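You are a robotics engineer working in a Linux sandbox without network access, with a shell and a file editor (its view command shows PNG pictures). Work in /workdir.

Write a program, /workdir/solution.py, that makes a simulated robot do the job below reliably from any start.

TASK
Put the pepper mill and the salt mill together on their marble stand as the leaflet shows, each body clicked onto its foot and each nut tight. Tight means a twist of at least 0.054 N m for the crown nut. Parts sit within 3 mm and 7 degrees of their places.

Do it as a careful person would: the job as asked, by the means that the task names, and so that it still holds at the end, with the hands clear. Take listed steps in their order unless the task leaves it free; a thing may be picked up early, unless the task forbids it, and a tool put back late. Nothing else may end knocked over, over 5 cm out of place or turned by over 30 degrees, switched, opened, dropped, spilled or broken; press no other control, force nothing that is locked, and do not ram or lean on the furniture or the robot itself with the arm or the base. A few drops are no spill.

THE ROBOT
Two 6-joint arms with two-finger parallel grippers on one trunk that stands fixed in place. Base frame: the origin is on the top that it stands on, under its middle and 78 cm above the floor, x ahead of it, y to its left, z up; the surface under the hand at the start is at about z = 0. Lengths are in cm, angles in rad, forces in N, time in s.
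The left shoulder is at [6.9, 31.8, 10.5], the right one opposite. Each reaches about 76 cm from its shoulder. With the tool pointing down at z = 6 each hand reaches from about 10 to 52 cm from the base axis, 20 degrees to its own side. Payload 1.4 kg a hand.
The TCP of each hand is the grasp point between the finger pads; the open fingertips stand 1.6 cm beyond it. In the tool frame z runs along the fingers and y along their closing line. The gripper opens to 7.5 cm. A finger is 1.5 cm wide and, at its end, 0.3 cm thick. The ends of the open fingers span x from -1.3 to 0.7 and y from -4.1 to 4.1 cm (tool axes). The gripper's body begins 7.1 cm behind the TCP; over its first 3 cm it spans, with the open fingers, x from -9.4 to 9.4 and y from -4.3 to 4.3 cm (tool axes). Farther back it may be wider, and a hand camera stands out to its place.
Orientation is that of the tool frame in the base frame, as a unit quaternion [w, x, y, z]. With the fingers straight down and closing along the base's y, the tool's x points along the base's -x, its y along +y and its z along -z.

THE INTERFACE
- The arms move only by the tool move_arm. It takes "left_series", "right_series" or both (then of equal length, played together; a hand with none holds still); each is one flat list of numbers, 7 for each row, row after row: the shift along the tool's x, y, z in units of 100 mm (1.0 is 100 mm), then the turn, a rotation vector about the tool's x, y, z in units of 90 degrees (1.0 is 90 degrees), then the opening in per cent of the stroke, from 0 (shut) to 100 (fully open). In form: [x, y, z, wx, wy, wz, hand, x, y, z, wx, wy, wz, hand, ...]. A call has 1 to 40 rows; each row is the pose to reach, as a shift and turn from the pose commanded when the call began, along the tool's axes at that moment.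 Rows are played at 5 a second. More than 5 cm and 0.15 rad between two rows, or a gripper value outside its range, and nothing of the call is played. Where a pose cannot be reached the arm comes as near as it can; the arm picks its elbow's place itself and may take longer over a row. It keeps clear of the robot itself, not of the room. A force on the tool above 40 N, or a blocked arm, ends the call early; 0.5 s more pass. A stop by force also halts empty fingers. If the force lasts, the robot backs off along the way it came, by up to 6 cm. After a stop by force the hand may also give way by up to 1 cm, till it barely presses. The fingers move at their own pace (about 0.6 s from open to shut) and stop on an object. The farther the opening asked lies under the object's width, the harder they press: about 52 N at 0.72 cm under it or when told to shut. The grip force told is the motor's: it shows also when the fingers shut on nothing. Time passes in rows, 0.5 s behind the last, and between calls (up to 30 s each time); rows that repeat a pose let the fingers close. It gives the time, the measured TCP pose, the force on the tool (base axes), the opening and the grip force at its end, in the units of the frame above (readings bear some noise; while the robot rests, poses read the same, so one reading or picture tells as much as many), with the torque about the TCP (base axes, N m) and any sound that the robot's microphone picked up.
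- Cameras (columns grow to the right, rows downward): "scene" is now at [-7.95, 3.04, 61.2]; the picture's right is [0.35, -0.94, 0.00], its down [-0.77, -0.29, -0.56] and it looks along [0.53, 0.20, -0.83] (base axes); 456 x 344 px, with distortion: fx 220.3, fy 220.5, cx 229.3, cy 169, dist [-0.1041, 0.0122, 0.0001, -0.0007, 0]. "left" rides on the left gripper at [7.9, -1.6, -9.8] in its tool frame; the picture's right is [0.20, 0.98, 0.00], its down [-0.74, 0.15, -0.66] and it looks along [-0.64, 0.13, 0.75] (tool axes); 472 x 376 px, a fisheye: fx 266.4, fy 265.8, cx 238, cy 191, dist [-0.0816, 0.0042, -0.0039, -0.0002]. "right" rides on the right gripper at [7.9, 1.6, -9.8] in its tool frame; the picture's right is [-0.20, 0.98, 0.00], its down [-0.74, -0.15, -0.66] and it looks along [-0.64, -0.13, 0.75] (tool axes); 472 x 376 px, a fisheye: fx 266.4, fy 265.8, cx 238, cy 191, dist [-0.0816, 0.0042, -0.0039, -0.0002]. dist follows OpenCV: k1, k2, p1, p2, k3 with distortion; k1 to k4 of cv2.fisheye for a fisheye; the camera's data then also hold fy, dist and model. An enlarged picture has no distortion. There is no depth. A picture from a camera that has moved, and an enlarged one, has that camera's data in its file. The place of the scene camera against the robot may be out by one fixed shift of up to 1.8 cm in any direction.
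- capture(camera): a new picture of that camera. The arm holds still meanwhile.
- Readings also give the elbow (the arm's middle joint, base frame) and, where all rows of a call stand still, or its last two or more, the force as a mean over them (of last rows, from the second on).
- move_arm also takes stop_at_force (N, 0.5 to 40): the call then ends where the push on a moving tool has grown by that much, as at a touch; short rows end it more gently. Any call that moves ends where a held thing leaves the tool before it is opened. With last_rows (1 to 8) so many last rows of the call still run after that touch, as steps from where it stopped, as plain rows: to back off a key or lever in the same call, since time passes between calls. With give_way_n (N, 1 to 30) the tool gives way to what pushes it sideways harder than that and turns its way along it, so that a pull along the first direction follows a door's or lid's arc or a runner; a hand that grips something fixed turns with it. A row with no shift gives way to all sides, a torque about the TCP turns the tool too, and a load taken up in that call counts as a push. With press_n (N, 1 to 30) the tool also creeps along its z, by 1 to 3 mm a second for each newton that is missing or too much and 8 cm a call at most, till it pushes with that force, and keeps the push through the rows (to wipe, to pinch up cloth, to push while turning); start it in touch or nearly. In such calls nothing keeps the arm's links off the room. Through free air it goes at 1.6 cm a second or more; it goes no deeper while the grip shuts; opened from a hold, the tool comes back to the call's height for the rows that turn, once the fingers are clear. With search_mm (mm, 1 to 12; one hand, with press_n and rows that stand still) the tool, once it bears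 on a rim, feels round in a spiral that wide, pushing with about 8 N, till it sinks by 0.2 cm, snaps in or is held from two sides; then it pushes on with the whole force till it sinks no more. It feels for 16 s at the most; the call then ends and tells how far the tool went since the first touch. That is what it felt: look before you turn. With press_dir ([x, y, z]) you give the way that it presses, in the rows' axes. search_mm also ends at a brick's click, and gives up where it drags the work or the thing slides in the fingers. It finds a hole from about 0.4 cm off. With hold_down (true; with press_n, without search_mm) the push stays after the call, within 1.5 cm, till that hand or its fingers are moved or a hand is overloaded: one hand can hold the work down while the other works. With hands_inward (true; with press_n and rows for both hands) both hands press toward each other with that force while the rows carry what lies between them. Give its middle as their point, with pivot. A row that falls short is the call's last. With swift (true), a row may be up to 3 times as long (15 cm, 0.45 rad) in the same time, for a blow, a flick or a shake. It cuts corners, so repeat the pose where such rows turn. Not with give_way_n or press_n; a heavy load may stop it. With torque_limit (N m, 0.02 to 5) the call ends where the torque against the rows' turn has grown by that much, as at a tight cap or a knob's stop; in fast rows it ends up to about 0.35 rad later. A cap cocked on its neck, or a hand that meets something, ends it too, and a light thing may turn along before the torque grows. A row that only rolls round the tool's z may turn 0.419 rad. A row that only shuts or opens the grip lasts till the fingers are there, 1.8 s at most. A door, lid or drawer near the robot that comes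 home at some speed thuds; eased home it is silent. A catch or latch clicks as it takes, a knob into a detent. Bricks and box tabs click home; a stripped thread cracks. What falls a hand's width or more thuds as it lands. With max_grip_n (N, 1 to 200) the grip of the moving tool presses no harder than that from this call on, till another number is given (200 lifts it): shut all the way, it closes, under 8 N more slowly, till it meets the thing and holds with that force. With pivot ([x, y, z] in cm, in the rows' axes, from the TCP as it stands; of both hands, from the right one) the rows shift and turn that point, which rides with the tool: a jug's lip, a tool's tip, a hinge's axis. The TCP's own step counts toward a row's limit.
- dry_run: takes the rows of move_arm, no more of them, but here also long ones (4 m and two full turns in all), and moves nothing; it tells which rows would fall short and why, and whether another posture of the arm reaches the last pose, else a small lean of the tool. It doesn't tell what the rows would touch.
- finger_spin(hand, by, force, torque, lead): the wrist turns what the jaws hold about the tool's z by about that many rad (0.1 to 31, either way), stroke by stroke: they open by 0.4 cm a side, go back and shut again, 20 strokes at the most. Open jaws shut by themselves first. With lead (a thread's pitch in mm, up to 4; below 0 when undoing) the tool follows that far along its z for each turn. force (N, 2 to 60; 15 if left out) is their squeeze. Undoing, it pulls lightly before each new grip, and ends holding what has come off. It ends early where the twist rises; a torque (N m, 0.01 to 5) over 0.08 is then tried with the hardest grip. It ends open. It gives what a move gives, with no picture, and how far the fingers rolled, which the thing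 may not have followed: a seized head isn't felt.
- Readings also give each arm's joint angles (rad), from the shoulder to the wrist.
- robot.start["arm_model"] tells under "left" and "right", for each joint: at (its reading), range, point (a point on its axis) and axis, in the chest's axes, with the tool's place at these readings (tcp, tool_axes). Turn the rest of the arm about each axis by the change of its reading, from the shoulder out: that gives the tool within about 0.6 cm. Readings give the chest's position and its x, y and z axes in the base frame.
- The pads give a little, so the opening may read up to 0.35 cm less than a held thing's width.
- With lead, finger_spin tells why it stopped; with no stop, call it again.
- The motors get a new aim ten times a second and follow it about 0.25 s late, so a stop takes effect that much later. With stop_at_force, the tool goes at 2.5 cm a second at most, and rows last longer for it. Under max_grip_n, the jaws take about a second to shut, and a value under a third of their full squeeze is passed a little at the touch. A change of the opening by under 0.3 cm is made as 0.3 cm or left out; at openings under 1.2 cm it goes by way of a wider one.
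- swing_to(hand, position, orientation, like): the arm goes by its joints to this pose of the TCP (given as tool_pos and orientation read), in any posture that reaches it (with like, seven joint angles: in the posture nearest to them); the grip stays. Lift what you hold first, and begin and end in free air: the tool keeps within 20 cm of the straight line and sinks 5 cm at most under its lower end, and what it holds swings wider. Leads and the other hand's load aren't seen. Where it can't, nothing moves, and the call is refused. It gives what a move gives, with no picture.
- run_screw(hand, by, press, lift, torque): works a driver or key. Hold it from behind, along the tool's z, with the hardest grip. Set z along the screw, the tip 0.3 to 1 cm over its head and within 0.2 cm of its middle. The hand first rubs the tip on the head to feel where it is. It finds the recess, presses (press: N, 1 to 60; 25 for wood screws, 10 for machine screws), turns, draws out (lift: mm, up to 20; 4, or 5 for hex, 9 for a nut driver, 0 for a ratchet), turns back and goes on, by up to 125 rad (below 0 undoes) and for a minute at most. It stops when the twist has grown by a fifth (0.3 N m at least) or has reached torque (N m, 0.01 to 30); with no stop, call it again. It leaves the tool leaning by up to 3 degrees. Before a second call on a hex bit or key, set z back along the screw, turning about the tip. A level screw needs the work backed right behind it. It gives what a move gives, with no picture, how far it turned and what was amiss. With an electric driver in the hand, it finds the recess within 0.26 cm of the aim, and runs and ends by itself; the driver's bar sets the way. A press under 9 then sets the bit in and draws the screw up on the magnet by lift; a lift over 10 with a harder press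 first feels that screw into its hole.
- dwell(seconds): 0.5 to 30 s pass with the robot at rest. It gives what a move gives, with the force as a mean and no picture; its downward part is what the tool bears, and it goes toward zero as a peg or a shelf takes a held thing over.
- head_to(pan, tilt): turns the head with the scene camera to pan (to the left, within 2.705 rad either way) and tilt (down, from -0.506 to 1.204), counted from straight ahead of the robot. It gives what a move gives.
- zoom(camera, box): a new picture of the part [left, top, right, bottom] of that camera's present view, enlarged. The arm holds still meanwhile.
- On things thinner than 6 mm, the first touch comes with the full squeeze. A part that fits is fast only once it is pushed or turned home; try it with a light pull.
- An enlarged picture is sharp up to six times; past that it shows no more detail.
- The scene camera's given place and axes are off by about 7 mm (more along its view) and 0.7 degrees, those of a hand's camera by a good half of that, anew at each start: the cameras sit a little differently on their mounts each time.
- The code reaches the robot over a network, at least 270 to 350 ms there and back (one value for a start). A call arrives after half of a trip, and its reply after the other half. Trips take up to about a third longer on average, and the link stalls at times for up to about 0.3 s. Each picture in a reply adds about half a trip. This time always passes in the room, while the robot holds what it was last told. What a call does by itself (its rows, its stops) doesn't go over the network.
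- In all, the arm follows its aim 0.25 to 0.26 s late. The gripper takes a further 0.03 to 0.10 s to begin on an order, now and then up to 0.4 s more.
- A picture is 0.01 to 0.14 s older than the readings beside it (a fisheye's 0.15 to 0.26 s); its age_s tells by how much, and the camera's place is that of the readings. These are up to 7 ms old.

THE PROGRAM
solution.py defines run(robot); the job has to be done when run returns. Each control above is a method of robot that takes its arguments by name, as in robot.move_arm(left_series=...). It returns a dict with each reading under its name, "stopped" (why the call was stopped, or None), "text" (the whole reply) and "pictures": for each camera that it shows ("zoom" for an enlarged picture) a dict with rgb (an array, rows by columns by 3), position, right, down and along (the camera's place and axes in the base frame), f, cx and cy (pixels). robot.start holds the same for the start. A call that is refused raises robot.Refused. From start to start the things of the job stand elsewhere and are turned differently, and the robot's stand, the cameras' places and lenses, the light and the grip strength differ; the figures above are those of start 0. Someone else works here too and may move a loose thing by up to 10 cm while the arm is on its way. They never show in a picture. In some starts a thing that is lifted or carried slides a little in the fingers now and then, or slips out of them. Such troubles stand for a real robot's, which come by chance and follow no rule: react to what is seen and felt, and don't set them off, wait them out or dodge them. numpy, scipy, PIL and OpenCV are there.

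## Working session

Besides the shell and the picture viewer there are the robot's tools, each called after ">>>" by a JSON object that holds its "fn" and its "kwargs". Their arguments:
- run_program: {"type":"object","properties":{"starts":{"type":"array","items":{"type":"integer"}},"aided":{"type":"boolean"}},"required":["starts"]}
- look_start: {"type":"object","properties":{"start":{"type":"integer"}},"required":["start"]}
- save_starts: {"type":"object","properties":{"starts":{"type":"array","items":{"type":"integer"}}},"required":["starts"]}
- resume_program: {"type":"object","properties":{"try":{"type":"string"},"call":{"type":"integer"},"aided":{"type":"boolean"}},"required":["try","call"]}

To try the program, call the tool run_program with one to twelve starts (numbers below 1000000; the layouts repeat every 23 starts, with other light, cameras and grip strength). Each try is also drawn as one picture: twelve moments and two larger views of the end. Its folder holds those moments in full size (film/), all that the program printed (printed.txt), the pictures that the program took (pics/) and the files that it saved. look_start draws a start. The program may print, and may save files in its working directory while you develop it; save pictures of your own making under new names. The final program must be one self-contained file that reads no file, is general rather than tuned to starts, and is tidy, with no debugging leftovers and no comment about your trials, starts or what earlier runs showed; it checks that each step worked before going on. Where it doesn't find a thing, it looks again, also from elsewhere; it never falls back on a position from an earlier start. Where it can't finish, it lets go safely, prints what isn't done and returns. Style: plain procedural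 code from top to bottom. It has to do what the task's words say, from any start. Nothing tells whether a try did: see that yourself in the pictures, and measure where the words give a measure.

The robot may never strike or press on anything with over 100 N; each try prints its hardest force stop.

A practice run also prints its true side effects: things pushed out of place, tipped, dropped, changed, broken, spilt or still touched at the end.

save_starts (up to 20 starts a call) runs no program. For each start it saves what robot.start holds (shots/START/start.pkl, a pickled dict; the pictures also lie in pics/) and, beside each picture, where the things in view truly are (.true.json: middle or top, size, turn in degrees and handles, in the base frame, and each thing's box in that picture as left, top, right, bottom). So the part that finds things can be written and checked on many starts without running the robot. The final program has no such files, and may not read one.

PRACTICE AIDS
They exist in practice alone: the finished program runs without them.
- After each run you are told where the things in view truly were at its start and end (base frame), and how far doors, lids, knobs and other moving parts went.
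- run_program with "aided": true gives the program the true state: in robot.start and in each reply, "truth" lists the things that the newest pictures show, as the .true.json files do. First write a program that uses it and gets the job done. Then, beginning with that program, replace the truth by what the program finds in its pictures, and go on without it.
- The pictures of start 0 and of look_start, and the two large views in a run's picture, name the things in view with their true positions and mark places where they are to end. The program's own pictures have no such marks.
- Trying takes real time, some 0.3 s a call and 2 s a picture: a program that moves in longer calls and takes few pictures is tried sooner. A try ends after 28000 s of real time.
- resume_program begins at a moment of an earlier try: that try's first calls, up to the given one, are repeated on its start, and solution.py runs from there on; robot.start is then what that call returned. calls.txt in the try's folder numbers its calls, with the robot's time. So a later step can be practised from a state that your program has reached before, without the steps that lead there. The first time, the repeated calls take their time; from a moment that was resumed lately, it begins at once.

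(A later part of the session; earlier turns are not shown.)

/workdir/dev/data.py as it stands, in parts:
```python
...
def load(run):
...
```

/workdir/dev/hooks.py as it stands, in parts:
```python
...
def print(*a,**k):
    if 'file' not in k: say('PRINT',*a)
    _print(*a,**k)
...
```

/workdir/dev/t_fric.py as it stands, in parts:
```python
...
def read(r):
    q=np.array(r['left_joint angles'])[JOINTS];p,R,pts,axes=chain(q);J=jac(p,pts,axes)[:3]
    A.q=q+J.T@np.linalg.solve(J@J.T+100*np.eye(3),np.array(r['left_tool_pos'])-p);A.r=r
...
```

>>> {"fn": "run_program", "kwargs": {"starts": [55,57,58,59,61,62,65,67,71,72,73,74], "aided": true}}

```text
start 55: the program ran to its end; ended at 1444 s after 526 calls; force stops 0; side effects: none; picture: runs/026_start55/film.png
truly, at the start (base frame, cm): pepper mill foot middle [35.0, 51.2, 4.6], turned -90.0 degrees; silver cone shaft middle [44.5, 43.8, 10.6], turned -90.0 degrees; silver burr ring middle [26.0, 59.7, 4.9], turned -90.0 degrees; mill spring middle [28.5, 53.7, 5.0], turned -90.0 degrees; pepper mill head middle [43.5, 59.4, 5.3], turned -90.0 degrees; salt mill foot middle [26.5, 15.7, 4.6], turned -90.0 degrees; white cone shaft middle [35.7, 15.0, 10.6], turned -90.0 degrees; white burr ring middle [26.5, 24.7, 4.9], turned -90.0 degrees; mill spring middle [28.5, 48.2, 5.0], turned -90.0 degrees; salt mill head middle [35.0, 59.4, 5.3], turned -90.0 degrees; pepper mill body middle [43.5, 51.2, 7.7], turned -90.0 degrees; crown nut middle [23.3, 53.7, 4.4], turned -90.0 degrees; salt mill body middle [43.5, 15.0, 7.7], turned -90.0 degrees; crown nut middle [23.3, 48.2, 4.4], turned -90.0 degrees; potato piece middle [40.7, -33.4, 3.4], turned -87.0 degrees; potato piece middle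 [45.7, -33.1, 3.7], turned -82.0 degrees
truly, at the end (base frame, cm): pepper mill foot middle [39.5, 35.0, 6.6], turned -122.0 degrees; silver cone shaft middle [39.5, 35.0, 11.8], turned -94.0 degrees; silver burr ring middle [39.5, 35.0, 7.3], turned 126.0 degrees; mill spring middle [39.4, 35.0, 8.9], turned 174.0 degrees; pepper mill head middle [39.5, 35.1, 16.2], turned -107.0 degrees; salt mill foot middle [39.5, 25.5, 6.6], turned -91.0 degrees; mill spring middle [39.5, 25.4, 8.9], turned -150.0 degrees; salt mill head middle [39.5, 25.5, 16.2], turned 141.0 degrees; pepper mill body middle [39.5, 35.0, 11.0], turned -141.0 degrees; crown nut middle [39.5, 35.0, 18.6], turned -95.0 degrees; salt mill body middle [39.5, 25.5, 11.0], turned -100.0 degrees; crown nut middle [39.5, 25.5, 18.6], turned -132.0 degrees; potato piece middle [40.7, -33.4, 3.4], turned -87.0 degrees; potato piece middle [45.7, -33.1, 3.7], turned -82.0 degrees; potato piece middle [43.9, -31.0, 2.3], turned -92.0 degrees; potato piece middle [42.2, -35.7, 2.9], turned -97.0 degrees
the salt foot is not where it was; trying again
Both mills are assembled.

start 57: the program ran to its end; ended at 1373 s after 499 calls; force stops 0; side effects: none; picture: runs/026_start57/film.png
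truly, at the start (base frame, cm): pepper mill foot middle [30.0, 51.2, 4.6], turned -90.0 degrees; silver cone shaft middle [39.5, 43.8, 10.6], turned -89.0 degrees; silver burr ring middle [21.0, 59.7, 4.9], turned -90.0 degrees; mill spring middle [23.5, 53.7, 5.0], turned -90.0 degrees; pepper mill head middle [38.5, 59.4, 5.3], turned -90.0 degrees; salt mill foot middle [21.5, 15.7, 4.6], turned -90.0 degrees; white cone shaft middle [30.7, 15.0, 10.6], turned -90.0 degrees; white burr ring middle [21.5, 24.7, 4.9], turned -90.0 degrees; mill spring middle [23.5, 48.2, 5.0], turned -90.0 degrees; salt mill head middle [30.0, 59.4, 5.3], turned -90.0 degrees; pepper mill body middle [38.5, 51.2, 7.7], turned -90.0 degrees; crown nut middle [18.3, 53.7, 4.4], turned -90.0 degrees; salt mill body middle [38.5, 15.0, 7.7], turned -90.0 degrees; crown nut middle [18.3, 48.2, 4.4], turned -90.0 degrees; small glass bowl middle [42.1, -21.6, 2.1], turned -90.0 degrees; butter wrapper middle [33.0, -21.1, 3.1], its own corners [[31.8, -19.0, 3.0], [30.9, -22.3, 3.1], [34.1, -23.2, 3.1], [35.0, -19.9, 3.0]], 100% lying open
truly, at the end (base frame, cm): pepper mill foot middle [34.5, 35.1, 6.6], turned -94.0 degrees; silver cone shaft middle [34.5, 35.1, 11.8], turned -94.0 degrees; silver burr ring middle [34.5, 35.1, 7.3], turned 126.0 degrees; mill spring middle [34.4, 35.0, 8.9], turned 177.0 degrees; pepper mill head middle [34.5, 35.2, 16.2], turned -95.0 degrees; salt mill foot middle [34.5, 25.4, 6.6], turned -110.0 degrees; mill spring middle [34.5, 25.5, 8.9], turned 165.0 degrees; salt mill head middle [34.5, 25.5, 16.2], turned -158.0 degrees; pepper mill body middle [34.5, 35.1, 11.0], turned 158.0 degrees; crown nut middle [34.5, 25.5, 18.6], turned -142.0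 degrees; salt mill body middle [34.5, 25.4, 11.0], turned -98.0 degrees; crown nut middle [34.5, 35.1, 18.6], turned -124.0 degrees; small glass bowl middle [42.1, -21.6, 2.1], turned -90.0 degrees; butter wrapper middle [33.0, -21.1, 3.1], its own corners [[31.8, -19.0, 3.0], [30.9, -22.3, 3.1], [34.1, -23.2, 3.1], [35.0, -19.9, 3.0]], 100% lying open; small glass bowl middle [33.1, -20.9, 2.1], turned -90.0 degrees; butter piece middle [33.0, -21.3, 1.8]
the salt head is not where it was; trying again
Both mills are assembled.

start 58: the program ran to its end; ended at 1349 s after 486 calls; force stops 0; side effects: none; picture: runs/026_start58/film.png
truly, at the start (base frame, cm): pepper mill foot middle [30.0, 51.2, 4.6], turned -90.0 degrees; silver cone shaft middle [39.5, 43.8, 10.6], turned -88.0 degrees; silver burr ring middle [21.0, 59.7, 4.9], turned -90.0 degrees; mill spring middle [23.5, 53.7, 5.0], turned -90.0 degrees; pepper mill head middle [38.5, 59.4, 5.3], turned -90.0 degrees; salt mill foot middle [21.5, 15.7, 4.6], turned -90.0 degrees; white cone shaft middle [30.7, 15.0, 10.6], turned -90.0 degrees; white burr ring middle [21.5, 24.7, 4.9], turned -90.0 degrees; mill spring middle [23.5, 48.2, 5.0], turned -90.0 degrees; salt mill head middle [30.0, 59.4, 5.3], turned -90.0 degrees; pepper mill body middle [38.5, 51.2, 7.7], turned -90.0 degrees; crown nut middle [18.3, 53.7, 4.4], turned -90.0 degrees; salt mill body middle [38.5, 15.0, 7.7], turned -90.0 degrees; crown nut middle [18.3, 48.2, 4.4], turned -90.0 degrees; butter wrapper middle [33.0, -21.1, 3.1], its own corners [[31.8, -19.0, 3.0], [30.9, -22.3, 3.1], [34.1, -23.2, 3.1], [35.0, -19.9, 3.0]], 100% lying open; small glass bowl middle [42.1, -21.6, 2.1], turned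 -90.0 degrees
truly, at the end (base frame, cm): pepper mill foot middle [34.5, 35.1, 6.6], turned -95.0 degrees; silver cone shaft middle [34.5, 35.1, 11.8], turned -93.0 degrees; silver burr ring middle [34.5, 35.1, 7.3], turned 125.0 degrees; mill spring middle [34.4, 35.0, 8.9], turned -179.0 degrees; pepper mill head middle [34.5, 35.2, 16.2], turned -78.0 degrees; salt mill foot middle [34.5, 25.5, 6.6], turned -109.0 degrees; white burr ring middle [34.5, 25.4, 7.3], turned -44.0 degrees; mill spring middle [34.5, 25.5, 8.9], turned 170.0 degrees; salt mill head middle [34.5, 25.5, 16.2], turned 169.0 degrees; pepper mill body middle [34.5, 35.1, 11.0], turned 154.0 degrees; crown nut middle [34.5, 25.5, 18.6], turned 158.0 degrees; salt mill body middle [34.5, 25.5, 11.0], turned -97.0 degrees; crown nut middle [34.5, 35.1, 18.6], turned -110.0 degrees; butter wrapper middle [33.0, -21.1, 3.1], its own corners [[31.8, -19.0, 3.0], [30.9, -22.3, 3.1], [34.1, -23.2, 3.1], [35.0, -19.9, 3.0]], 100% lying open; small glass bowl middle [42.1, -21.6, 2.1], turned -90.0 degrees; small glass bowl middle [33.1, -20.9, 2.1], turned -90.0 degrees
Both mills are assembled.

start 59: the program ran to its end; ended at 1430 s after 513 calls; force stops 0; side effects: none; picture: runs/026_start59/film.png
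truly, at the start (base frame, cm): pepper mill foot middle [35.0, 46.2, 4.6], turned -90.0 degrees; silver cone shaft middle [44.5, 40.3, 10.7], turned -90.0 degrees; silver burr ring middle [26.0, 54.7, 4.9], turned -90.0 degrees; mill spring middle [28.5, 48.7, 5.0], turned -90.0 degrees; pepper mill head middle [43.5, 54.4, 5.3], turned -90.0 degrees; salt mill foot middle [26.5, 10.7, 4.6], turned -90.0 degrees; white cone shaft middle [35.7, 10.0, 10.6], turned -90.0 degrees; white burr ring middle [26.5, 19.7, 4.9], turned -90.0 degrees; mill spring middle [28.5, 43.2, 5.0], turned -90.0 degrees; salt mill head middle [35.0, 54.4, 5.3], turned -90.0 degrees; pepper mill body middle [43.5, 46.2, 7.7], turned -90.0 degrees; crown nut middle [23.3, 48.7, 4.4], turned -90.0 degrees; salt mill body middle [43.5, 10.0, 7.7], turned -90.0 degrees; crown nut middle [23.3, 43.2, 4.4], turned -90.0 degrees; butter wrapper middle [38.0, -26.1, 3.1], its own corners [[36.8, -24.0, 3.0], [35.9, -27.3, 3.1], [39.1, -28.2, 3.1], [40.0, -24.9, 3.0]], 100% lying open; small glass bowl middle [38.1, -25.9, 2.1], turned -90.0 degrees
truly, at the end (base frame, cm): pepper mill foot middle [39.6, 30.0, 6.6], turned -111.0 degrees; silver cone shaft middle [39.5, 30.0, 11.8], turned 174.0 degrees; silver burr ring middle [39.5, 30.0, 7.3], turned 118.0 degrees; mill spring middle [39.5, 30.0, 8.9], turned -151.0 degrees; pepper mill head middle [39.5, 30.0, 16.2], turned -100.0 degrees; salt mill foot middle [39.5, 20.3, 6.6], turned -120.0 degrees; mill spring middle [39.6, 20.4, 8.9], turned -166.0 degrees; salt mill head middle [39.4, 20.4, 16.2], turned 146.0 degrees; pepper mill body middle [39.6, 30.0, 11.0], turned -131.0 degrees; crown nut middle [39.5, 30.0, 18.6], turned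 -101.0 degrees; salt mill body middle [39.5, 20.3, 11.0], turned -102.0 degrees; crown nut middle [39.5, 20.4, 18.6], turned -119.0 degrees; butter wrapper middle [38.0, -26.1, 3.1], its own corners [[36.8, -24.0, 3.0], [35.9, -27.3, 3.1], [39.1, -28.2, 3.1], [40.0, -24.9, 3.0]], 100% lying open; small glass bowl middle [38.1, -25.9, 2.1], turned -90.0 degrees; butter piece middle [38.0, -26.3, 1.8]; potato piece middle [43.9, -36.0, 2.3], turned -92.0 degrees
Both mills are assembled.

start 61: the program ran to its end; ended at 1327 s after 472 calls; force stops 0; side effects: none; picture: runs/026_start61/film.png
truly, at the start (base frame, cm): pepper mill foot middle [30.0, 46.2, 4.6], turned -90.0 degrees; silver cone shaft middle [39.5, 40.6, 10.7], turned -87.0 degrees; silver burr ring middle [21.0, 54.7, 4.9], turned -90.0 degrees; mill spring middle [23.5, 48.7, 5.0], turned -90.0 degrees; pepper mill head middle [38.5, 54.4, 5.3], turned -90.0 degrees; salt mill foot middle [21.5, 10.7, 4.6], turned -90.0 degrees; white cone shaft middle [30.7, 10.0, 10.6], turned -90.0 degrees; white burr ring middle [21.5, 19.7, 4.9], turned -90.0 degrees; mill spring middle [23.5, 43.2, 5.0], turned -90.0 degrees; salt mill head middle [30.0, 54.4, 5.3], turned -90.0 degrees; pepper mill body middle [38.5, 46.2, 7.7], turned -90.0 degrees; crown nut middle [18.3, 48.7, 4.4], turned -90.0 degrees; salt mill body middle [38.5, 10.0, 7.7], turned -90.0 degrees; crown nut middle [18.3, 43.2, 4.4], turned -90.0 degrees; pepper mill head middle [50.8, -29.0, 16.0], turned to -0.0 degrees (shut 0.0, open 360.0); small glass bowl middle [42.1, -26.6, 2.1], turned -90.0 degrees
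truly, at the end (base frame, cm): pepper mill foot middle [34.5, 30.1, 6.6], turned -116.0 degrees; silver cone shaft middle [34.5, 30.1, 11.8], turned 175.0 degrees; silver burr ring middle [34.5, 30.0, 7.3], turned 136.0 degrees; mill spring middle [34.5, 30.1, 8.9], turned 175.0 degrees; pepper mill head middle [34.5, 30.2, 16.2], turned -96.0 degrees; salt mill foot middle [34.6, 20.4, 6.6], turned -128.0 degrees; mill spring middle [34.5, 20.4, 8.9], turned 153.0 degrees; salt mill head middle [34.5, 20.5, 16.2], turned -122.0 degrees; pepper mill body middle [34.5, 30.1, 11.0], turned -156.0 degrees; crown nut middle [34.5, 30.1, 18.6], turned -109.0 degrees; salt mill body middle [34.6, 20.4, 11.0], turned -91.0 degrees; crown nut middle [34.5, 20.4, 18.6], turned 132.0 degrees; pepper mill head middle [50.8, -29.0, 16.0], turned to -0.0 degrees (shut 0.0, open 360.0); small glass bowl middle [42.1, -26.6, 2.1], turned -90.0 degrees; butter wrapper middle [33.0, -26.1, 3.1], its own corners [[31.8, -24.0, 3.0], [30.9, -27.3, 3.1], [34.1, -28.2, 3.1], [35.0, -24.9, 3.0]], 100% lying open; potato piece middle [41.9, -35.8, 2.5], turned -91.0 degrees
truly, parts that move: pepper mill head turns from 0 (shut) to 360 (open) degrees: -0 at the start, -0 to -0 on the way, -0 at the end
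Both mills are assembled.

start 62: the program ran to its end; ended at 1370 s after 514 calls; force stops 0; side effects: none; picture: runs/026_start62/film.png
truly, at the start (base frame, cm): pepper mill foot middle [35.0, 51.2, 4.6], turned -90.0 degrees; silver cone shaft middle [44.5, 43.8, 10.6], turned -88.0 degrees; silver burr ring middle [26.0, 59.7, 4.9], turned -90.0 degrees; mill spring middle [28.5, 53.7, 5.0], turned -90.0 degrees; pepper mill head middle [43.5, 59.4, 5.3], turned -90.0 degrees; salt mill foot middle [26.5, 15.7, 4.6], turned -90.0 degrees; white cone shaft middle [35.7, 15.0, 10.6], turned -90.0 degrees; white burr ring middle [26.5, 24.7, 4.9], turned -90.0 degrees; mill spring middle [28.5, 48.2, 5.0], turned -90.0 degrees; salt mill head middle [35.0, 59.4, 5.3], turned -90.0 degrees; pepper mill body middle [43.5, 51.2, 7.7], turned -90.0 degrees; crown nut middle [23.3, 53.7, 4.4], turned -90.0 degrees; salt mill body middle [43.5, 15.0, 7.7], turned -90.0 degrees; crown nut middle [23.3, 48.2, 4.4], turned -90.0 degrees; potato piece middle [40.7, -33.4, 3.4], turned -87.0 degrees; potato piece middle [45.7, -33.1, 3.7], turned -82.0 degrees
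truly, at the end (base frame, cm): pepper mill foot middle [39.5, 35.1, 6.6], turned -115.0 degrees; silver cone shaft middle [39.5, 35.1, 11.8], turned -93.0 degrees; silver burr ring middle [39.5, 35.1, 7.3], turned 120.0 degrees; pepper mill head middle [39.4, 35.2, 16.2], turned -124.0 degrees; salt mill foot middle [39.4, 25.4, 6.6], turned -117.0 degrees; white cone shaft middle [39.5, 25.5, 11.8], turned -95.0 degrees; white burr ring middle [39.5, 25.4, 7.3], turned -30.0 degrees; mill spring middle [39.4, 35.0, 8.9], turned -158.0 degrees; salt mill head middle [39.5, 25.5, 16.2], turned -132.0 degrees; pepper mill body middle [39.5, 35.1, 11.0], turned -156.0 degrees; crown nut middle [39.5, 35.1, 18.6], turned -137.0 degrees; salt mill body middle [39.4, 25.4, 11.0], turned -102.0 degrees; crown nut middle [39.5, 25.5, 18.6], turned -135.0 degrees; potato piece middle [40.7, -33.4, 3.4], turned -87.0 degrees; potato piece middle [45.7, -33.1, 3.7], turned -82.0 degrees; potato piece middle [43.9, -31.0, 2.3], turned -92.0 degrees
the pepper head has slipped out of the fingers; trying again
Both mills are assembled.

start 65: the program ran to its end; ended at 1391 s after 492 calls; force stops 0; side effects: none; picture: runs/026_start65/film.png
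truly, at the start (base frame, cm): pepper mill foot middle [30.0, 46.2, 4.6], turned -90.0 degrees; silver cone shaft middle [39.5, 38.8, 10.6], turned -90.0 degrees; silver burr ring middle [21.0, 54.7, 4.9], turned -90.0 degrees; mill spring middle [23.5, 48.7, 5.0], turned -90.0 degrees; pepper mill head middle [38.5, 54.4, 5.3], turned -90.0 degrees; salt mill foot middle [21.5, 10.7, 4.6], turned -90.0 degrees; white cone shaft middle [30.7, 10.0, 10.6], turned -90.0 degrees; white burr ring middle [21.5, 19.7, 4.9], turned -90.0 degrees; mill spring middle [23.5, 43.2, 5.0], turned -90.0 degrees; salt mill head middle [30.0, 54.4, 5.3], turned -90.0 degrees; pepper mill body middle [38.5, 46.4, 7.7], turned -86.0 degrees; crown nut middle [18.3, 48.7, 4.4], turned -90.0 degrees; salt mill body middle [38.5, 10.0, 7.7], turned -90.0 degrees; crown nut middle [18.3, 43.2, 4.4], turned -90.0 degrees; small glass bowl middle [42.1, -26.6, 2.1], turned -90.0 degrees; pepper mill head middle [50.8, -29.0, 16.0], turned to 0.0 degrees (shut 0.0, open 360.0)
truly, at the end (base frame, cm): pepper mill foot middle [34.5, 30.1, 6.6], turned -118.0 degrees; silver cone shaft middle [34.5, 30.0, 11.8], turned -96.0 degrees; silver burr ring middle [34.5, 30.1, 7.3], turned 129.0 degrees; mill spring middle [34.5, 30.0, 8.9], turned 177.0 degrees; pepper mill head middle [34.5, 30.1, 16.2], turned -97.0 degrees; salt mill foot middle [34.5, 20.5, 6.6], turned -112.0 degrees; mill spring middle [34.6, 20.5, 8.9], turned 155.0 degrees; salt mill head middle [34.5, 20.6, 16.2], turned 160.0 degrees; pepper mill body middle [34.5, 30.1, 11.0], turned 169.0 degrees; crown nut middle [34.5, 30.1, 18.6], turned -103.0 degrees; salt mill body middle [34.5, 20.5, 11.0], turned -139.0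 degrees; crown nut middle [34.5, 20.6, 18.6], turned -146.0 degrees; small glass bowl middle [42.1, -26.6, 2.1], turned -90.0 degrees; pepper mill head middle [50.8, -29.0, 16.0], turned to 0.0 degrees (shut 0.0, open 360.0); butter wrapper middle [33.0, -26.1, 3.1], its own corners [[31.8, -24.0, 3.0], [30.9, -27.3, 3.1], [34.1, -28.2, 3.1], [35.0, -24.9, 3.0]], 100% lying open; potato piece middle [41.9, -35.8, 2.5], turned -91.0 degrees
truly, parts that move: pepper mill head turns from 0 (shut) to 360 (open) degrees: 0 at the start, 0 to 0 on the way, 0 at the end
Both mills are assembled.

start 67: the program ran to its end; ended at 1320 s after 476 calls; force stops 0; side effects: none; picture: runs/026_start67/film.png
truly, at the start (base frame, cm): pepper mill foot middle [30.0, 41.2, 4.6], turned -90.0 degrees; silver cone shaft middle [39.5, 33.8, 10.6], turned -90.0 degrees; silver burr ring middle [21.0, 49.7, 4.9], turned -90.0 degrees; mill spring middle [23.5, 43.7, 5.0], turned -90.0 degrees; pepper mill head middle [38.5, 49.4, 5.3], turned -90.0 degrees; salt mill foot middle [21.5, 5.7, 4.6], turned -90.0 degrees; white cone shaft middle [30.7, 5.0, 10.6], turned -90.0 degrees; white burr ring middle [21.5, 14.7, 4.9], turned -90.0 degrees; mill spring middle [23.5, 38.2, 5.0], turned -90.0 degrees; salt mill head middle [30.0, 49.4, 5.3], turned -90.0 degrees; pepper mill body middle [38.5, 41.2, 7.7], turned -90.0 degrees; crown nut middle [18.3, 43.7, 4.4], turned -90.0 degrees; salt mill body middle [38.5, 5.0, 7.7], turned -90.0 degrees; crown nut middle [18.3, 38.2, 4.4], turned -90.0 degrees; tub lid middle [40.6, -14.4, 5.2], turned -104.0 degrees; small glass bowl middle [42.3, -22.7, 2.1], turned -90.0 degrees
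truly, at the end (base frame, cm): pepper mill foot middle [34.5, 25.0, 6.6], turned -121.0 degrees; silver cone shaft middle [34.5, 25.0, 11.8], turned -94.0 degrees; silver burr ring middle [34.5, 25.0, 7.3], turned 115.0 degrees; mill spring middle [34.5, 25.0, 8.9], turned 163.0 degrees; pepper mill head middle [34.5, 25.1, 16.2], turned -122.0 degrees; salt mill foot middle [34.5, 15.4, 6.6], turned -45.0 degrees; mill spring middle [34.6, 15.5, 8.9], turned 157.0 degrees; salt mill head middle [34.5, 15.4, 16.2], turned 154.0 degrees; pepper mill body middle [34.5, 25.0, 11.0], turned -151.0 degrees; crown nut middle [34.5, 25.1, 18.6], turned -112.0 degrees; salt mill body middle [34.5, 15.4, 11.0], turned -145.0 degrees; crown nut middle [34.5, 15.4, 18.6], turned 132.0 degrees; tub lid middle [40.6, -14.4, 5.2], turned -104.0 degrees; small glass bowl middle [42.3, -22.7, 2.1], turned -90.0 degrees; cream cheese dollop middle [42.3, -22.7, 1.1]; small glass bowl middle [33.3, -21.9, 2.1], turned -90.0 degrees
Both mills are assembled.

start 71: the program ran to its end; ended at 1380 s after 512 calls; force stops 0; side effects: none; picture: runs/026_start71/film.png
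truly, at the start (base frame, cm): pepper mill foot middle [30.0, 56.2, 4.6], turned -90.0 degrees; silver cone shaft middle [39.5, 48.8, 10.6], turned -90.0 degrees; silver burr ring middle [21.0, 64.7, 4.9], turned -90.0 degrees; pepper mill head middle [38.5, 64.4, 5.3], turned -90.0 degrees; salt mill foot middle [21.5, 20.7, 4.6], turned -90.0 degrees; white cone shaft middle [30.7, 20.0, 10.6], turned -90.0 degrees; white burr ring middle [21.5, 29.7, 4.9], turned -90.0 degrees; mill spring middle [23.5, 53.2, 5.0], turned -90.0 degrees; salt mill head middle [30.0, 64.4, 5.3], turned -90.0 degrees; pepper mill body middle [38.5, 56.2, 7.7], turned -90.0 degrees; crown nut middle [18.3, 58.7, 4.4], turned -90.0 degrees; salt mill body middle [38.5, 20.0, 7.7], turned -90.0 degrees; crown nut middle [18.3, 53.2, 4.4], turned -90.0 degrees; potato piece middle [40.7, -28.1, 3.7], turned -82.0 degrees; potato piece middle [41.1, -32.0, 3.9], turned -90.0 degrees; potato piece middle [38.3, -32.7, 3.3], turned -90.0 degrees
truly, at the end (base frame, cm): pepper mill foot middle [34.4, 40.1, 6.6], turned -100.0 degrees; silver cone shaft middle [34.5, 40.1, 11.8], turned -95.0 degrees; pepper mill head middle [34.5, 40.2, 16.2], turned -79.0 degrees; salt mill foot middle [34.5, 30.4, 6.6], turned -71.0 degrees; white cone shaft middle [34.5, 30.4, 11.8], turned -96.0 degrees; white burr ring middle [34.5, 30.5, 7.3], turned -46.0 degrees; mill spring middle [34.4, 30.4, 8.9], turned 151.0 degrees; salt mill head middle [34.5, 30.5, 16.2], turned 148.0 degrees; pepper mill body middle [34.4, 40.1, 11.0], turned -139.0 degrees; crown nut middle [34.5, 40.1, 18.6], turned -172.0 degrees; salt mill body middle [34.5, 30.4, 11.0], turned -92.0 degrees; crown nut middle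 [34.5, 30.5, 18.6], turned -128.0 degrees; potato piece middle [40.7, -28.1, 3.7], turned -82.0 degrees; potato piece middle [41.1, -32.0, 3.9], turned -90.0 degrees; potato piece middle [38.3, -32.7, 3.3], turned -90.0 degrees; wooden bowl middle [36.8, -32.9, 4.2], turned -90.0 degrees
the salt foot is not where it was; trying again
Both mills are assembled.

start 72: the program ran to its end; ended at 1325 s after 496 calls; force stops 0; side effects: none; picture: runs/026_start72/film.png
truly, at the start (base frame, cm): pepper mill foot middle [35.0, 51.2, 4.6], turned -90.0 degrees; silver cone shaft middle [44.5, 43.8, 10.6], turned -90.0 degrees; silver burr ring middle [26.0, 59.7, 4.9], turned -90.0 degrees; mill spring middle [28.5, 53.7, 5.0], turned -90.0 degrees; pepper mill head middle [43.5, 59.4, 5.3], turned -90.0 degrees; salt mill foot middle [26.5, 15.7, 4.6], turned -90.0 degrees; white cone shaft middle [35.7, 15.0, 10.6], turned -90.0 degrees; white burr ring middle [26.5, 24.7, 4.9], turned -90.0 degrees; mill spring middle [28.5, 48.2, 5.0], turned -90.0 degrees; salt mill head middle [35.0, 59.4, 5.3], turned -90.0 degrees; pepper mill body middle [43.5, 51.2, 7.7], turned -90.0 degrees; crown nut middle [23.3, 53.7, 4.4], turned -90.0 degrees; salt mill body middle [43.5, 15.0, 7.7], turned -90.0 degrees; crown nut middle [23.3, 48.2, 4.4], turned -90.0 degrees; potato piece middle [40.7, -33.4, 3.4], turned -87.0 degrees; potato piece middle [45.7, -33.1, 3.7], turned -82.0 degrees
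truly, at the end (base frame, cm): pepper mill foot middle [39.5, 35.1, 6.6], turned -110.0 degrees; silver cone shaft middle [39.5, 35.0, 11.8], turned -95.0 degrees; silver burr ring middle [39.5, 35.0, 7.3], turned 120.0 degrees; pepper mill head middle [39.5, 35.1, 16.2], turned -100.0 degrees; salt mill foot middle [39.5, 25.4, 6.6], turned -108.0 degrees; mill spring middle [39.4, 25.5, 8.9], turned -159.0 degrees; salt mill head middle [39.5, 25.5, 16.2], turned 168.0 degrees; pepper mill body middle [39.5, 35.1, 11.0], turned -131.0 degrees; crown nut middle [39.5, 35.1, 18.6], turned -98.0 degrees; salt mill body middle [39.5, 25.4, 11.0], turned -101.0 degrees; crown nut middle [39.5, 25.5, 18.6], turned -132.0 degrees; potato piece middle [40.7, -33.4, 3.4], turned -87.0 degrees; potato piece middle [45.7, -33.1, 3.7], turned -82.0 degrees; potato piece middle [43.9, -31.0, 2.3], turned -92.0 degrees; potato piece middle [42.2, -35.7, 2.9], turned -97.0 degrees; wooden bowl middle [41.8, -37.9, 4.2], turned -90.0 degrees
Both mills are assembled.

start 73: the program ran to its end; ended at 1346 s after 503 calls; force stops 0; side effects: none; picture: runs/026_start73/film.png
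truly, at the start (base frame, cm): pepper mill foot middle [35.0, 51.2, 4.6], turned -90.0 degrees; silver cone shaft middle [44.5, 43.8, 10.6], turned -90.0 degrees; silver burr ring middle [26.0, 59.7, 4.9], turned -90.0 degrees; mill spring middle [28.5, 53.7, 5.0], turned -90.0 degrees; pepper mill head middle [43.5, 59.4, 5.3], turned -90.0 degrees; salt mill foot middle [26.5, 15.7, 4.6], turned -90.0 degrees; white cone shaft middle [35.7, 15.0, 10.6], turned -90.0 degrees; white burr ring middle [26.5, 24.7, 4.9], turned -90.0 degrees; mill spring middle [28.5, 48.2, 5.0], turned -90.0 degrees; salt mill head middle [35.0, 59.4, 5.3], turned -90.0 degrees; pepper mill body middle [43.5, 51.2, 7.7], turned -90.0 degrees; crown nut middle [23.3, 53.7, 4.4], turned -90.0 degrees; salt mill body middle [43.5, 15.0, 7.7], turned -90.0 degrees; crown nut middle [23.3, 48.2, 4.4], turned -90.0 degrees; potato piece middle [40.7, -33.4, 3.4], turned -87.0 degrees; potato piece middle [45.7, -33.1, 3.7], turned -82.0 degrees
truly, at the end (base frame, cm): pepper mill foot middle [39.5, 35.0, 6.6], turned -112.0 degrees; silver cone shaft middle [39.5, 35.1, 11.8], turned -93.0 degrees; silver burr ring middle [39.5, 35.1, 7.3], turned 133.0 degrees; mill spring middle [39.5, 25.4, 8.9], turned -172.0 degrees; pepper mill head middle [39.5, 35.1, 16.2], turned -111.0 degrees; salt mill foot middle [39.5, 25.4, 6.6], turned -107.0 degrees; mill spring middle [39.5, 35.1, 8.9], turned -158.0 degrees; salt mill head middle [39.5, 25.5, 16.2], turned -110.0 degrees; pepper mill body middle [39.5, 35.0, 11.0], turned -141.0 degrees; crown nut middle [39.5, 35.1, 18.6], turned -108.0 degrees; salt mill body middle [39.5, 25.4, 11.0], turned -101.0 degrees; crown nut middle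 [39.5, 25.4, 18.6], turned -120.0 degrees; potato piece middle [40.7, -33.4, 3.4], turned -87.0 degrees; potato piece middle [45.7, -33.1, 3.7], turned -82.0 degrees; potato piece middle [43.9, -31.0, 2.3], turned -92.0 degrees; potato piece middle [42.2, -35.7, 2.9], turned -97.0 degrees
Both mills are assembled.

start 74: the simulator could not run this start; take another
```

```bash
cd /workdir; for d in runs/026_start*; do [ -f $d/trace.txt ] || continue; echo == $d; grep -h TEXT $d/trace.txt | sed 's/^\[[^]]*\] *//' | cut -c1-90 | sort | uniq -c | sort -rn | head -5; done 2>&1 | head -70; grep -h -A0 stroke runs/026_start55/trace.txt | tail -32
```

```text
== runs/026_start55
      2 TEXT heard: snap
== runs/026_start57
      2 TEXT heard: snap
== runs/026_start58
      2 TEXT heard: snap
== runs/026_start59
      2 TEXT heard: snap
== runs/026_start61
      2 TEXT heard: snap
== runs/026_start62
      2 TEXT heard: snap
      1 TEXT stopped in row 6 (left hand): the held thing left the tool; the commanded pose is now
== runs/026_start65
      2 TEXT heard: snap
== runs/026_start67
      2 TEXT heard: snap
== runs/026_start71
      2 TEXT heard: snap
== runs/026_start72
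      2 TEXT heard: snap
== runs/026_start73
      2 TEXT heard: snap
[483 1213s] stroke 1 0 0.521 1.61 22.3 [0.06, -0.07, 0.03] [-3.5, 0.3, 0.1]
[484 1222s] stroke 2 0 0.45 1.61 21.3 [0.04, -0.07, 0.05] [-3.8, 0.3, 1.2]
[485 1230s] stroke 3 0 0.46 1.61 21.3 [-0.01, -0.07, 0.01] [-4.3, -1.4, -0.1]
[486 1238s] stroke 4 0 0.461 1.61 21.3 [-0.01, -0.04, 0.06] [-3.8, 0.3, 0.6]
[487 1246s] stroke 5 0 0.48 1.61 22.1 [0.03, -0.04, 0.04] [-4.0, -0.5, 0.2]
--
[490 1256s] stroke 6 0 0.518 1.61 21.8 [0.01, -0.06, 0.04] [-4.0, -0.9, -0.1]
[491 1264s] stroke 7 0 0.467 1.61 21.6 [0.07, -0.05, 0.03] [-4.4, -0.7, -0.5]
[492 1272s] stroke 8 0 0.467 1.61 21.1 [0.04, -0.09, 0.06] [-4.1, -0.6, 0.5]
[493 1280s] stroke 9 0 0.276 1.61 21.3 [0.02, -0.05, 0.07] [-4.2, -1.2, 0.0]
[494 1289s] stroke 10 0 0.345 1.61 21.4 [0.06, -0.06, 0.06] [-3.7, -1.4, 1.0]
--
[497 1299s] stroke 11 0 0.217 1.58 20.5 [0.0, -0.05, 0.06] [-4.2, -0.4, 0.1]
[498 1307s] stroke 12 0 0.426 1.58 21.5 [0.05, -0.01, 0.04] [-3.2, -0.5, -1.7]
[499 1315s] stroke 13 0 0.447 1.58 21.0 [-0.01, -0.05, 0.06] [-3.4, -0.9, 0.1]
[500 1323s] stroke 14 0 0.467 1.58 21.0 [0.02, -0.06, 0.02] [-4.2, -0.8, -0.2]
[501 1331s] stroke 15 0 0.466 1.58 21.2 [-0.02, -0.08, 0.06] [-3.7, -1.0, 0.4]
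--
[504 1341s] stroke 16 0 0.504 1.58 21.7 [0.05, -0.02, 0.03] [-3.1, -0.7, -0.1]
[505 1349s] stroke 17 0 0.502 1.58 21.7 [0.01, -0.06, 0.07] [-3.1, -1.4, -0.2]
[506 1358s] stroke 18 0 0.502 1.58 21.9 [0.02, -0.06, 0.07] [-3.9, -0.9, -0.3]
[507 1366s] stroke 19 0 0.283 1.58 21.8 [-0.01, -0.05, 0.06] [-2.6, -0.7, 0.0]
[508 1374s] stroke 20 0 0.474 1.61 21.7 [0.02, -0.1, 0.07] [-3.1, -0.3, 0.0]
--
[511 1387s] stroke 21 0 0.468 1.61 21.9 [0.01, -0.08, 0.06] [-3.3, -0.7, 0.1]
[512 1395s] stroke 22 0 0.488 1.61 22.1 [0.02, -0.02, 0.06] [-2.9, -1.3, -0.5]
[513 1403s] stroke 23 0 0.488 1.61 22.1 [0.04, -0.07, 0.05] [-3.9, -0.5, -0.6]
[514 1412s] stroke 24 0 0.259 1.61 22.2 [0.04, -0.07, 0.08] [-2.9, 0.1, 0.9]
[515 1420s] stroke 25 1 0.609 1.61 22.2 [0.03, -0.06, 0.16] [-3.8, -0.3, 0.4]
--
[518 1427s] stroke 26 2 0.476 1.61 32.8 [0.08, -0.02, 0.21] [-3.7, -0.1, 0.2]
[519 1432s] stroke 27 3 0.646 1.61 30.2 [0.07, -0.02, 0.19] [-3.3, -0.2, -0.4]
```

```bash
cd /workdir && python3 - <<'E'
import glob,re
for d in sorted(glob.glob('runs/026_start*/trace.txt')):
    L=open(d).read().split('\n');cur=[];out=[]
    for l in L:
        if '#### install' in l or 'PRINT Both' in l:
            if cur: out.append(cur);cur=[]
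        m=re.search(r'stroke (\d+) (\d+) ([\d.]+) ([\d.]+) ([\d.]+) \[(.*?)\]',l)
        if m: cur.append((int(m[2]),float(m[3]),float(m[4]),float(m[5]),float(m[6].split(',')[2])))
    for c in out:
        print(d[14:16],len(c),'base',sorted(x[4] for x in c[:10])[5],round(sorted(x[1] for x in c[:10])[5],2),'|',' '.join(f'h{x[0]} {x[1]:.2f}/{x[4]:.2f}/w{x[2]:.1f}/{x[3]:.0f}N' for x in c[-5:]))
E
```

```text
55 27 base 0.07 0.51 | h0 0.49/0.04/w1.6/22N h0 0.25/0.06/w1.6/21N h1 0.62/0.18/w1.6/22N h2 0.71/0.28/w1.6/33N h3 0.69/0.26/w1.6/30N
55 27 base 0.05 0.47 | h0 0.49/0.05/w1.6/22N h0 0.26/0.08/w1.6/22N h1 0.61/0.16/w1.6/22N h2 0.48/0.21/w1.6/33N h3 0.65/0.19/w1.6/30N
57 22 base 0.06 0.46 | h0 0.49/0.04/w1.6/24N h0 0.45/0.07/w1.6/24N h1 0.54/0.11/w1.6/25N h2 0.52/0.12/w1.6/31N h3 0.57/0.13/w1.6/30N
57 21 base 0.06 0.51 | h0 0.53/0.05/w1.6/24N h0 0.51/0.01/w1.6/25N h1 0.60/0.09/w1.6/25N h2 0.60/0.09/w1.6/31N h3 0.62/0.10/w1.6/31N
58 21 base 0.05 0.51 | h0 0.49/0.03/w1.6/21N h0 0.54/0.06/w1.6/22N h1 0.64/0.20/w1.6/21N h2 0.68/0.20/w1.6/34N h3 0.68/0.21/w1.6/34N
58 21 base 0.05 0.54 | h0 0.55/0.06/w1.6/22N h0 0.48/0.05/w1.6/22N h1 0.64/0.08/w1.6/21N h2 0.68/0.15/w1.6/36N h3 0.63/0.13/w1.6/36N
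59 22 base 0.04 0.52 | h0 0.56/0.09/w1.6/22N h0 0.55/0.06/w1.6/22N h1 0.61/0.11/w1.6/21N h2 0.65/0.10/w1.6/32N h3 0.64/0.09/w1.6/31N
59 25 base 0.05 0.56 | h0 0.61/0.10/w1.6/23N h0 0.61/0.09/w1.6/22N h1 0.63/0.08/w1.6/21N h2 0.68/0.14/w1.6/32N h3 0.71/0.17/w1.6/36N
61 24 base 0.05 0.47 | h0 0.48/0.07/w1.6/26N h0 0.50/0.04/w1.6/21N h1 0.64/0.17/w1.6/22N h2 0.70/0.21/w1.6/32N h3 0.74/0.24/w1.6/33N
61 22 base 0.07 0.52 | h0 0.50/0.05/w1.6/21N h0 0.52/0.04/w1.6/21N h1 0.63/0.12/w1.6/21N h2 0.67/0.20/w1.6/30N h3 0.65/0.19/w1.6/31N
62 21 base 0.04 0.5 | h0 0.33/0.04/w1.6/26N h0 0.50/0.03/w1.6/26N h1 0.62/0.22/w1.6/26N h2 0.65/0.19/w1.6/30N h3 0.64/0.22/w1.6/31N
62 21 base 0.05 0.5 | h0 0.49/0.06/w1.6/21N h0 0.53/0.01/w1.6/26N h1 0.67/0.15/w1.6/27N h2 0.60/0.23/w1.6/30N h3 0.60/0.19/w1.6/30N
65 21 base 0.07 0.5 | h0 0.52/0.06/w1.6/27N h0 0.36/0.07/w1.6/26N h1 0.62/0.12/w1.6/26N h2 0.60/0.12/w1.6/32N h3 0.61/0.09/w1.6/32N
65 21 base 0.06 0.5 | h0 0.52/0.09/w1.6/25N h0 0.51/0.05/w1.6/26N h1 0.61/0.15/w1.6/26N h2 0.40/0.16/w1.6/30N h3 0.56/0.19/w1.6/30N
67 21 base 0.05 0.51 | h0 0.40/0.06/w1.6/22N h0 0.56/0.02/w1.6/21N h1 0.42/0.12/w1.6/21N h2 0.52/0.15/w1.6/31N h3 0.63/0.17/w1.6/31N
67 21 base 0.06 0.56 | h0 0.60/0.06/w1.6/21N h0 0.42/0.07/w1.6/22N h1 0.27/0.17/w1.6/23N h2 0.72/0.22/w1.6/34N h3 0.74/0.20/w1.6/31N
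71 21 base 0.07 0.49 | h0 0.52/0.07/w1.6/21N h0 0.50/0.04/w1.6/22N h1 0.59/0.13/w1.6/22N h2 0.48/0.13/w1.6/30N h3 0.59/0.14/w1.6/30N
71 22 base 0.05 0.48 | h0 0.49/0.05/w1.6/21N h0 0.49/0.10/w1.6/21N h1 0.61/0.14/w1.6/22N h2 0.58/0.16/w1.6/30N h3 0.62/0.19/w1.6/33N
72 24 base 0.06 0.49 | h0 0.28/0.06/w1.6/24N h0 0.50/0.06/w1.6/24N h1 0.62/0.16/w1.6/25N h2 0.64/0.16/w1.6/32N h3 0.66/0.22/w1.6/31N
72 24 base 0.06 0.5 | h0 0.48/0.08/w1.6/24N h0 0.55/0.08/w1.6/25N h1 0.57/0.14/w1.6/23N h2 0.60/0.15/w1.6/30N h3 0.60/0.17/w1.6/30N
73 21 base 0.06 0.52 | h0 0.40/0.05/w1.6/22N h0 0.52/0.08/w1.6/21N h1 0.38/0.14/w1.6/21N h2 0.40/0.21/w1.6/33N h3 0.70/0.26/w1.6/29N
73 21 base 0.06 0.54 | h0 0.57/0.00/w1.6/22N h0 0.58/0.03/w1.6/21N h1 0.67/0.15/w1.6/22N h2 0.69/0.19/w1.6/30N h3 0.65/0.20/w1.6/30N
```

```bash
cd /workdir && python3 - <<'E'
import pickle
L=pickle.load(open('runs/026_start57/log.pkl','rb'))
for n,k,r in L[::-1]:
    if isinstance(r,dict) and 'truth' in r and n=='zoom':
        for t in r['truth']:
            if 'nut' in t['name'] or 'head' in t['name']: print(t)
        break
E
ls runs/026_start57 | head -30; cat runs/026_start57/printed.txt; grep -B3 -A12 "PRINT" runs/026_start57/trace.txt | cut -c1-220 | head -50
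```

```text
{'name': 'pepper mill head', 'centre': [34.5, 35.2, 16.2], 'size': [5.1, 5.1, 3.3], 'yaw': -95.0, 'tilt': 0, 'foot_top_z': [14.5, 17.8]}
{'name': 'salt mill head', 'centre': [34.5, 25.5, 16.2], 'size': [5.1, 5.1, 3.3], 'yaw': -158.0, 'tilt': 0, 'foot_top_z': [14.5, 17.8]}
{'name': 'crown nut', 'centre': [34.5, 25.5, 18.6], 'size': [1.7, 1.7, 1.6], 'yaw': -142.0, 'tilt': 0, 'foot_top_z': [17.8, 19.4]}
{'name': 'crown nut', 'centre': [34.5, 35.1, 18.6], 'size': [1.7, 1.7, 1.6], 'yaw': -124.0, 'tilt': 0, 'foot_top_z': [17.8, 19.4]}
calls.txt
ck_0025_pfoot.pkl
ck_0074_sfoot.pkl
ck_0099_pshaft.pkl
ck_0127_sshaft.pkl
ck_0155_pring.pkl
ck_0180_sring.pkl
ck_0204_pspring.pkl
ck_0228_sspring.pkl
ck_0252_pbody.pkl
ck_0280_sbody.pkl
ck_0308_phead.pkl
ck_0336_shead.pkl
ck_0383_pnut.pkl
ck_0438_snut.pkl
film
film.png
log.pkl
pics
printed.txt
solution.py
trace.txt
views.pkl
the salt head is not where it was; trying again
Both mills are assembled.
[336 747s] #### install salt head
[338 757s] sight head d [-0.75  0.55 -0.84] z -0.84 s 0.3 off [-0.57  0.62 -4.17] | E[ 3.72  3.14 -0.89] y-92 t0 L-2.0
[338 757s] == picked the salt head 7.05 heading 88
[338 757s] PRINT the salt head is not where it was; trying again
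[356 789s] survey 14 shead[-9.  26.9] pnut[-16.2  17.9] snut[-16.2  23.5]
[358 801s] sight head d [ 0.06 -0.17  0.11] z 0.11 s 0.89 off [ 0.12 -0.18 -3.45] | E[ 0.03 -0.08  0.06] y-92 t0 L-2.0
[360 804s] sight head d [-0.18 -0.16  0.09] z 0.2 s 0.94 off [-0.07 -0.02  0.1 ] | E[-0.15 -0.24  0.15] y-92 t0 L-2.0
[362 809s] == picked the salt head 4.98 heading 32
[362 809s] fit heading -29
[365 817s] watch head d [ 0.2  -0.11  0.01] L 14.83 off [ 0.24 -0.01] lean [-0.5 -0.4] tip [-0.02  0.01] s 0.96 0.72 [1.0, 0.9] | E[ 0.02 -0.03 -0.02] y-153 t0 L14.8
[368 828s] trim [-0.2  -0.18] -> [ 0.06 -0.01] 2
[370 828s] watch head d [ 0.04 -0.03 -0.02] L 13.92 off [-0.31  0.02] lean [1.1 0.2] tip [0.03 0.03] s 0.92 0.69 [0.9, 0.9] | E[ 0.02  0.02 -0.03] y-154 t1 L13.8
[371 833s] dip 1.52 1.74
[373 833s] watch head d [-0.04 -0.01  0.01] L 12.17 off [ 0.2  -0.05] lean [ 5.2 -0.5] tip [ 0.18 -0.06] s 0.88 0.62 [1.0, 0.9] | E[0.04 0.04 0.02] y-154 t5 L11.8
[376 837s] watch head d [ 0.05 -0.04  0.01] L 10.38 off [-0.07 -0.06] lean [0.6 0.2] tip [-0.05 -0.04] s 0.95 0.73 [0.9, 0.9] | E[-0.06  0.04  0.03] y-154 t1 L10.3
[377 842s] dip 1.68 1.38
--
[492 1360s] stroke 21 3 0.622 1.6 31.2 [0.08, -0.04, 0.1] [-3.0, 0.0, -0.7]
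[494 1360s] watch nut d [ 0.04 -0.02 -0.01] L 12.26 off [0.04 0.1 ] lean [0.4 0.9] tip [0. 0.] s 0.95 0.53 [0.9, 0.0] | E[0.04 0.01 0.06] y-144 t0 L12.2
[498 1366s] watch nut d [0.01 0.04 0.08] L 12.28 off [0.01 0.04] lean [0.9 0.9] tip [0. 0.] s 0.87 0.6 [0.9, 0.0] | E[ 0.02 -0.04  0.08] y-142 t0 L12.2
[498 1366s] PRINT Both mills are assembled.
[499 1373s] real 3816 cpu 188
```

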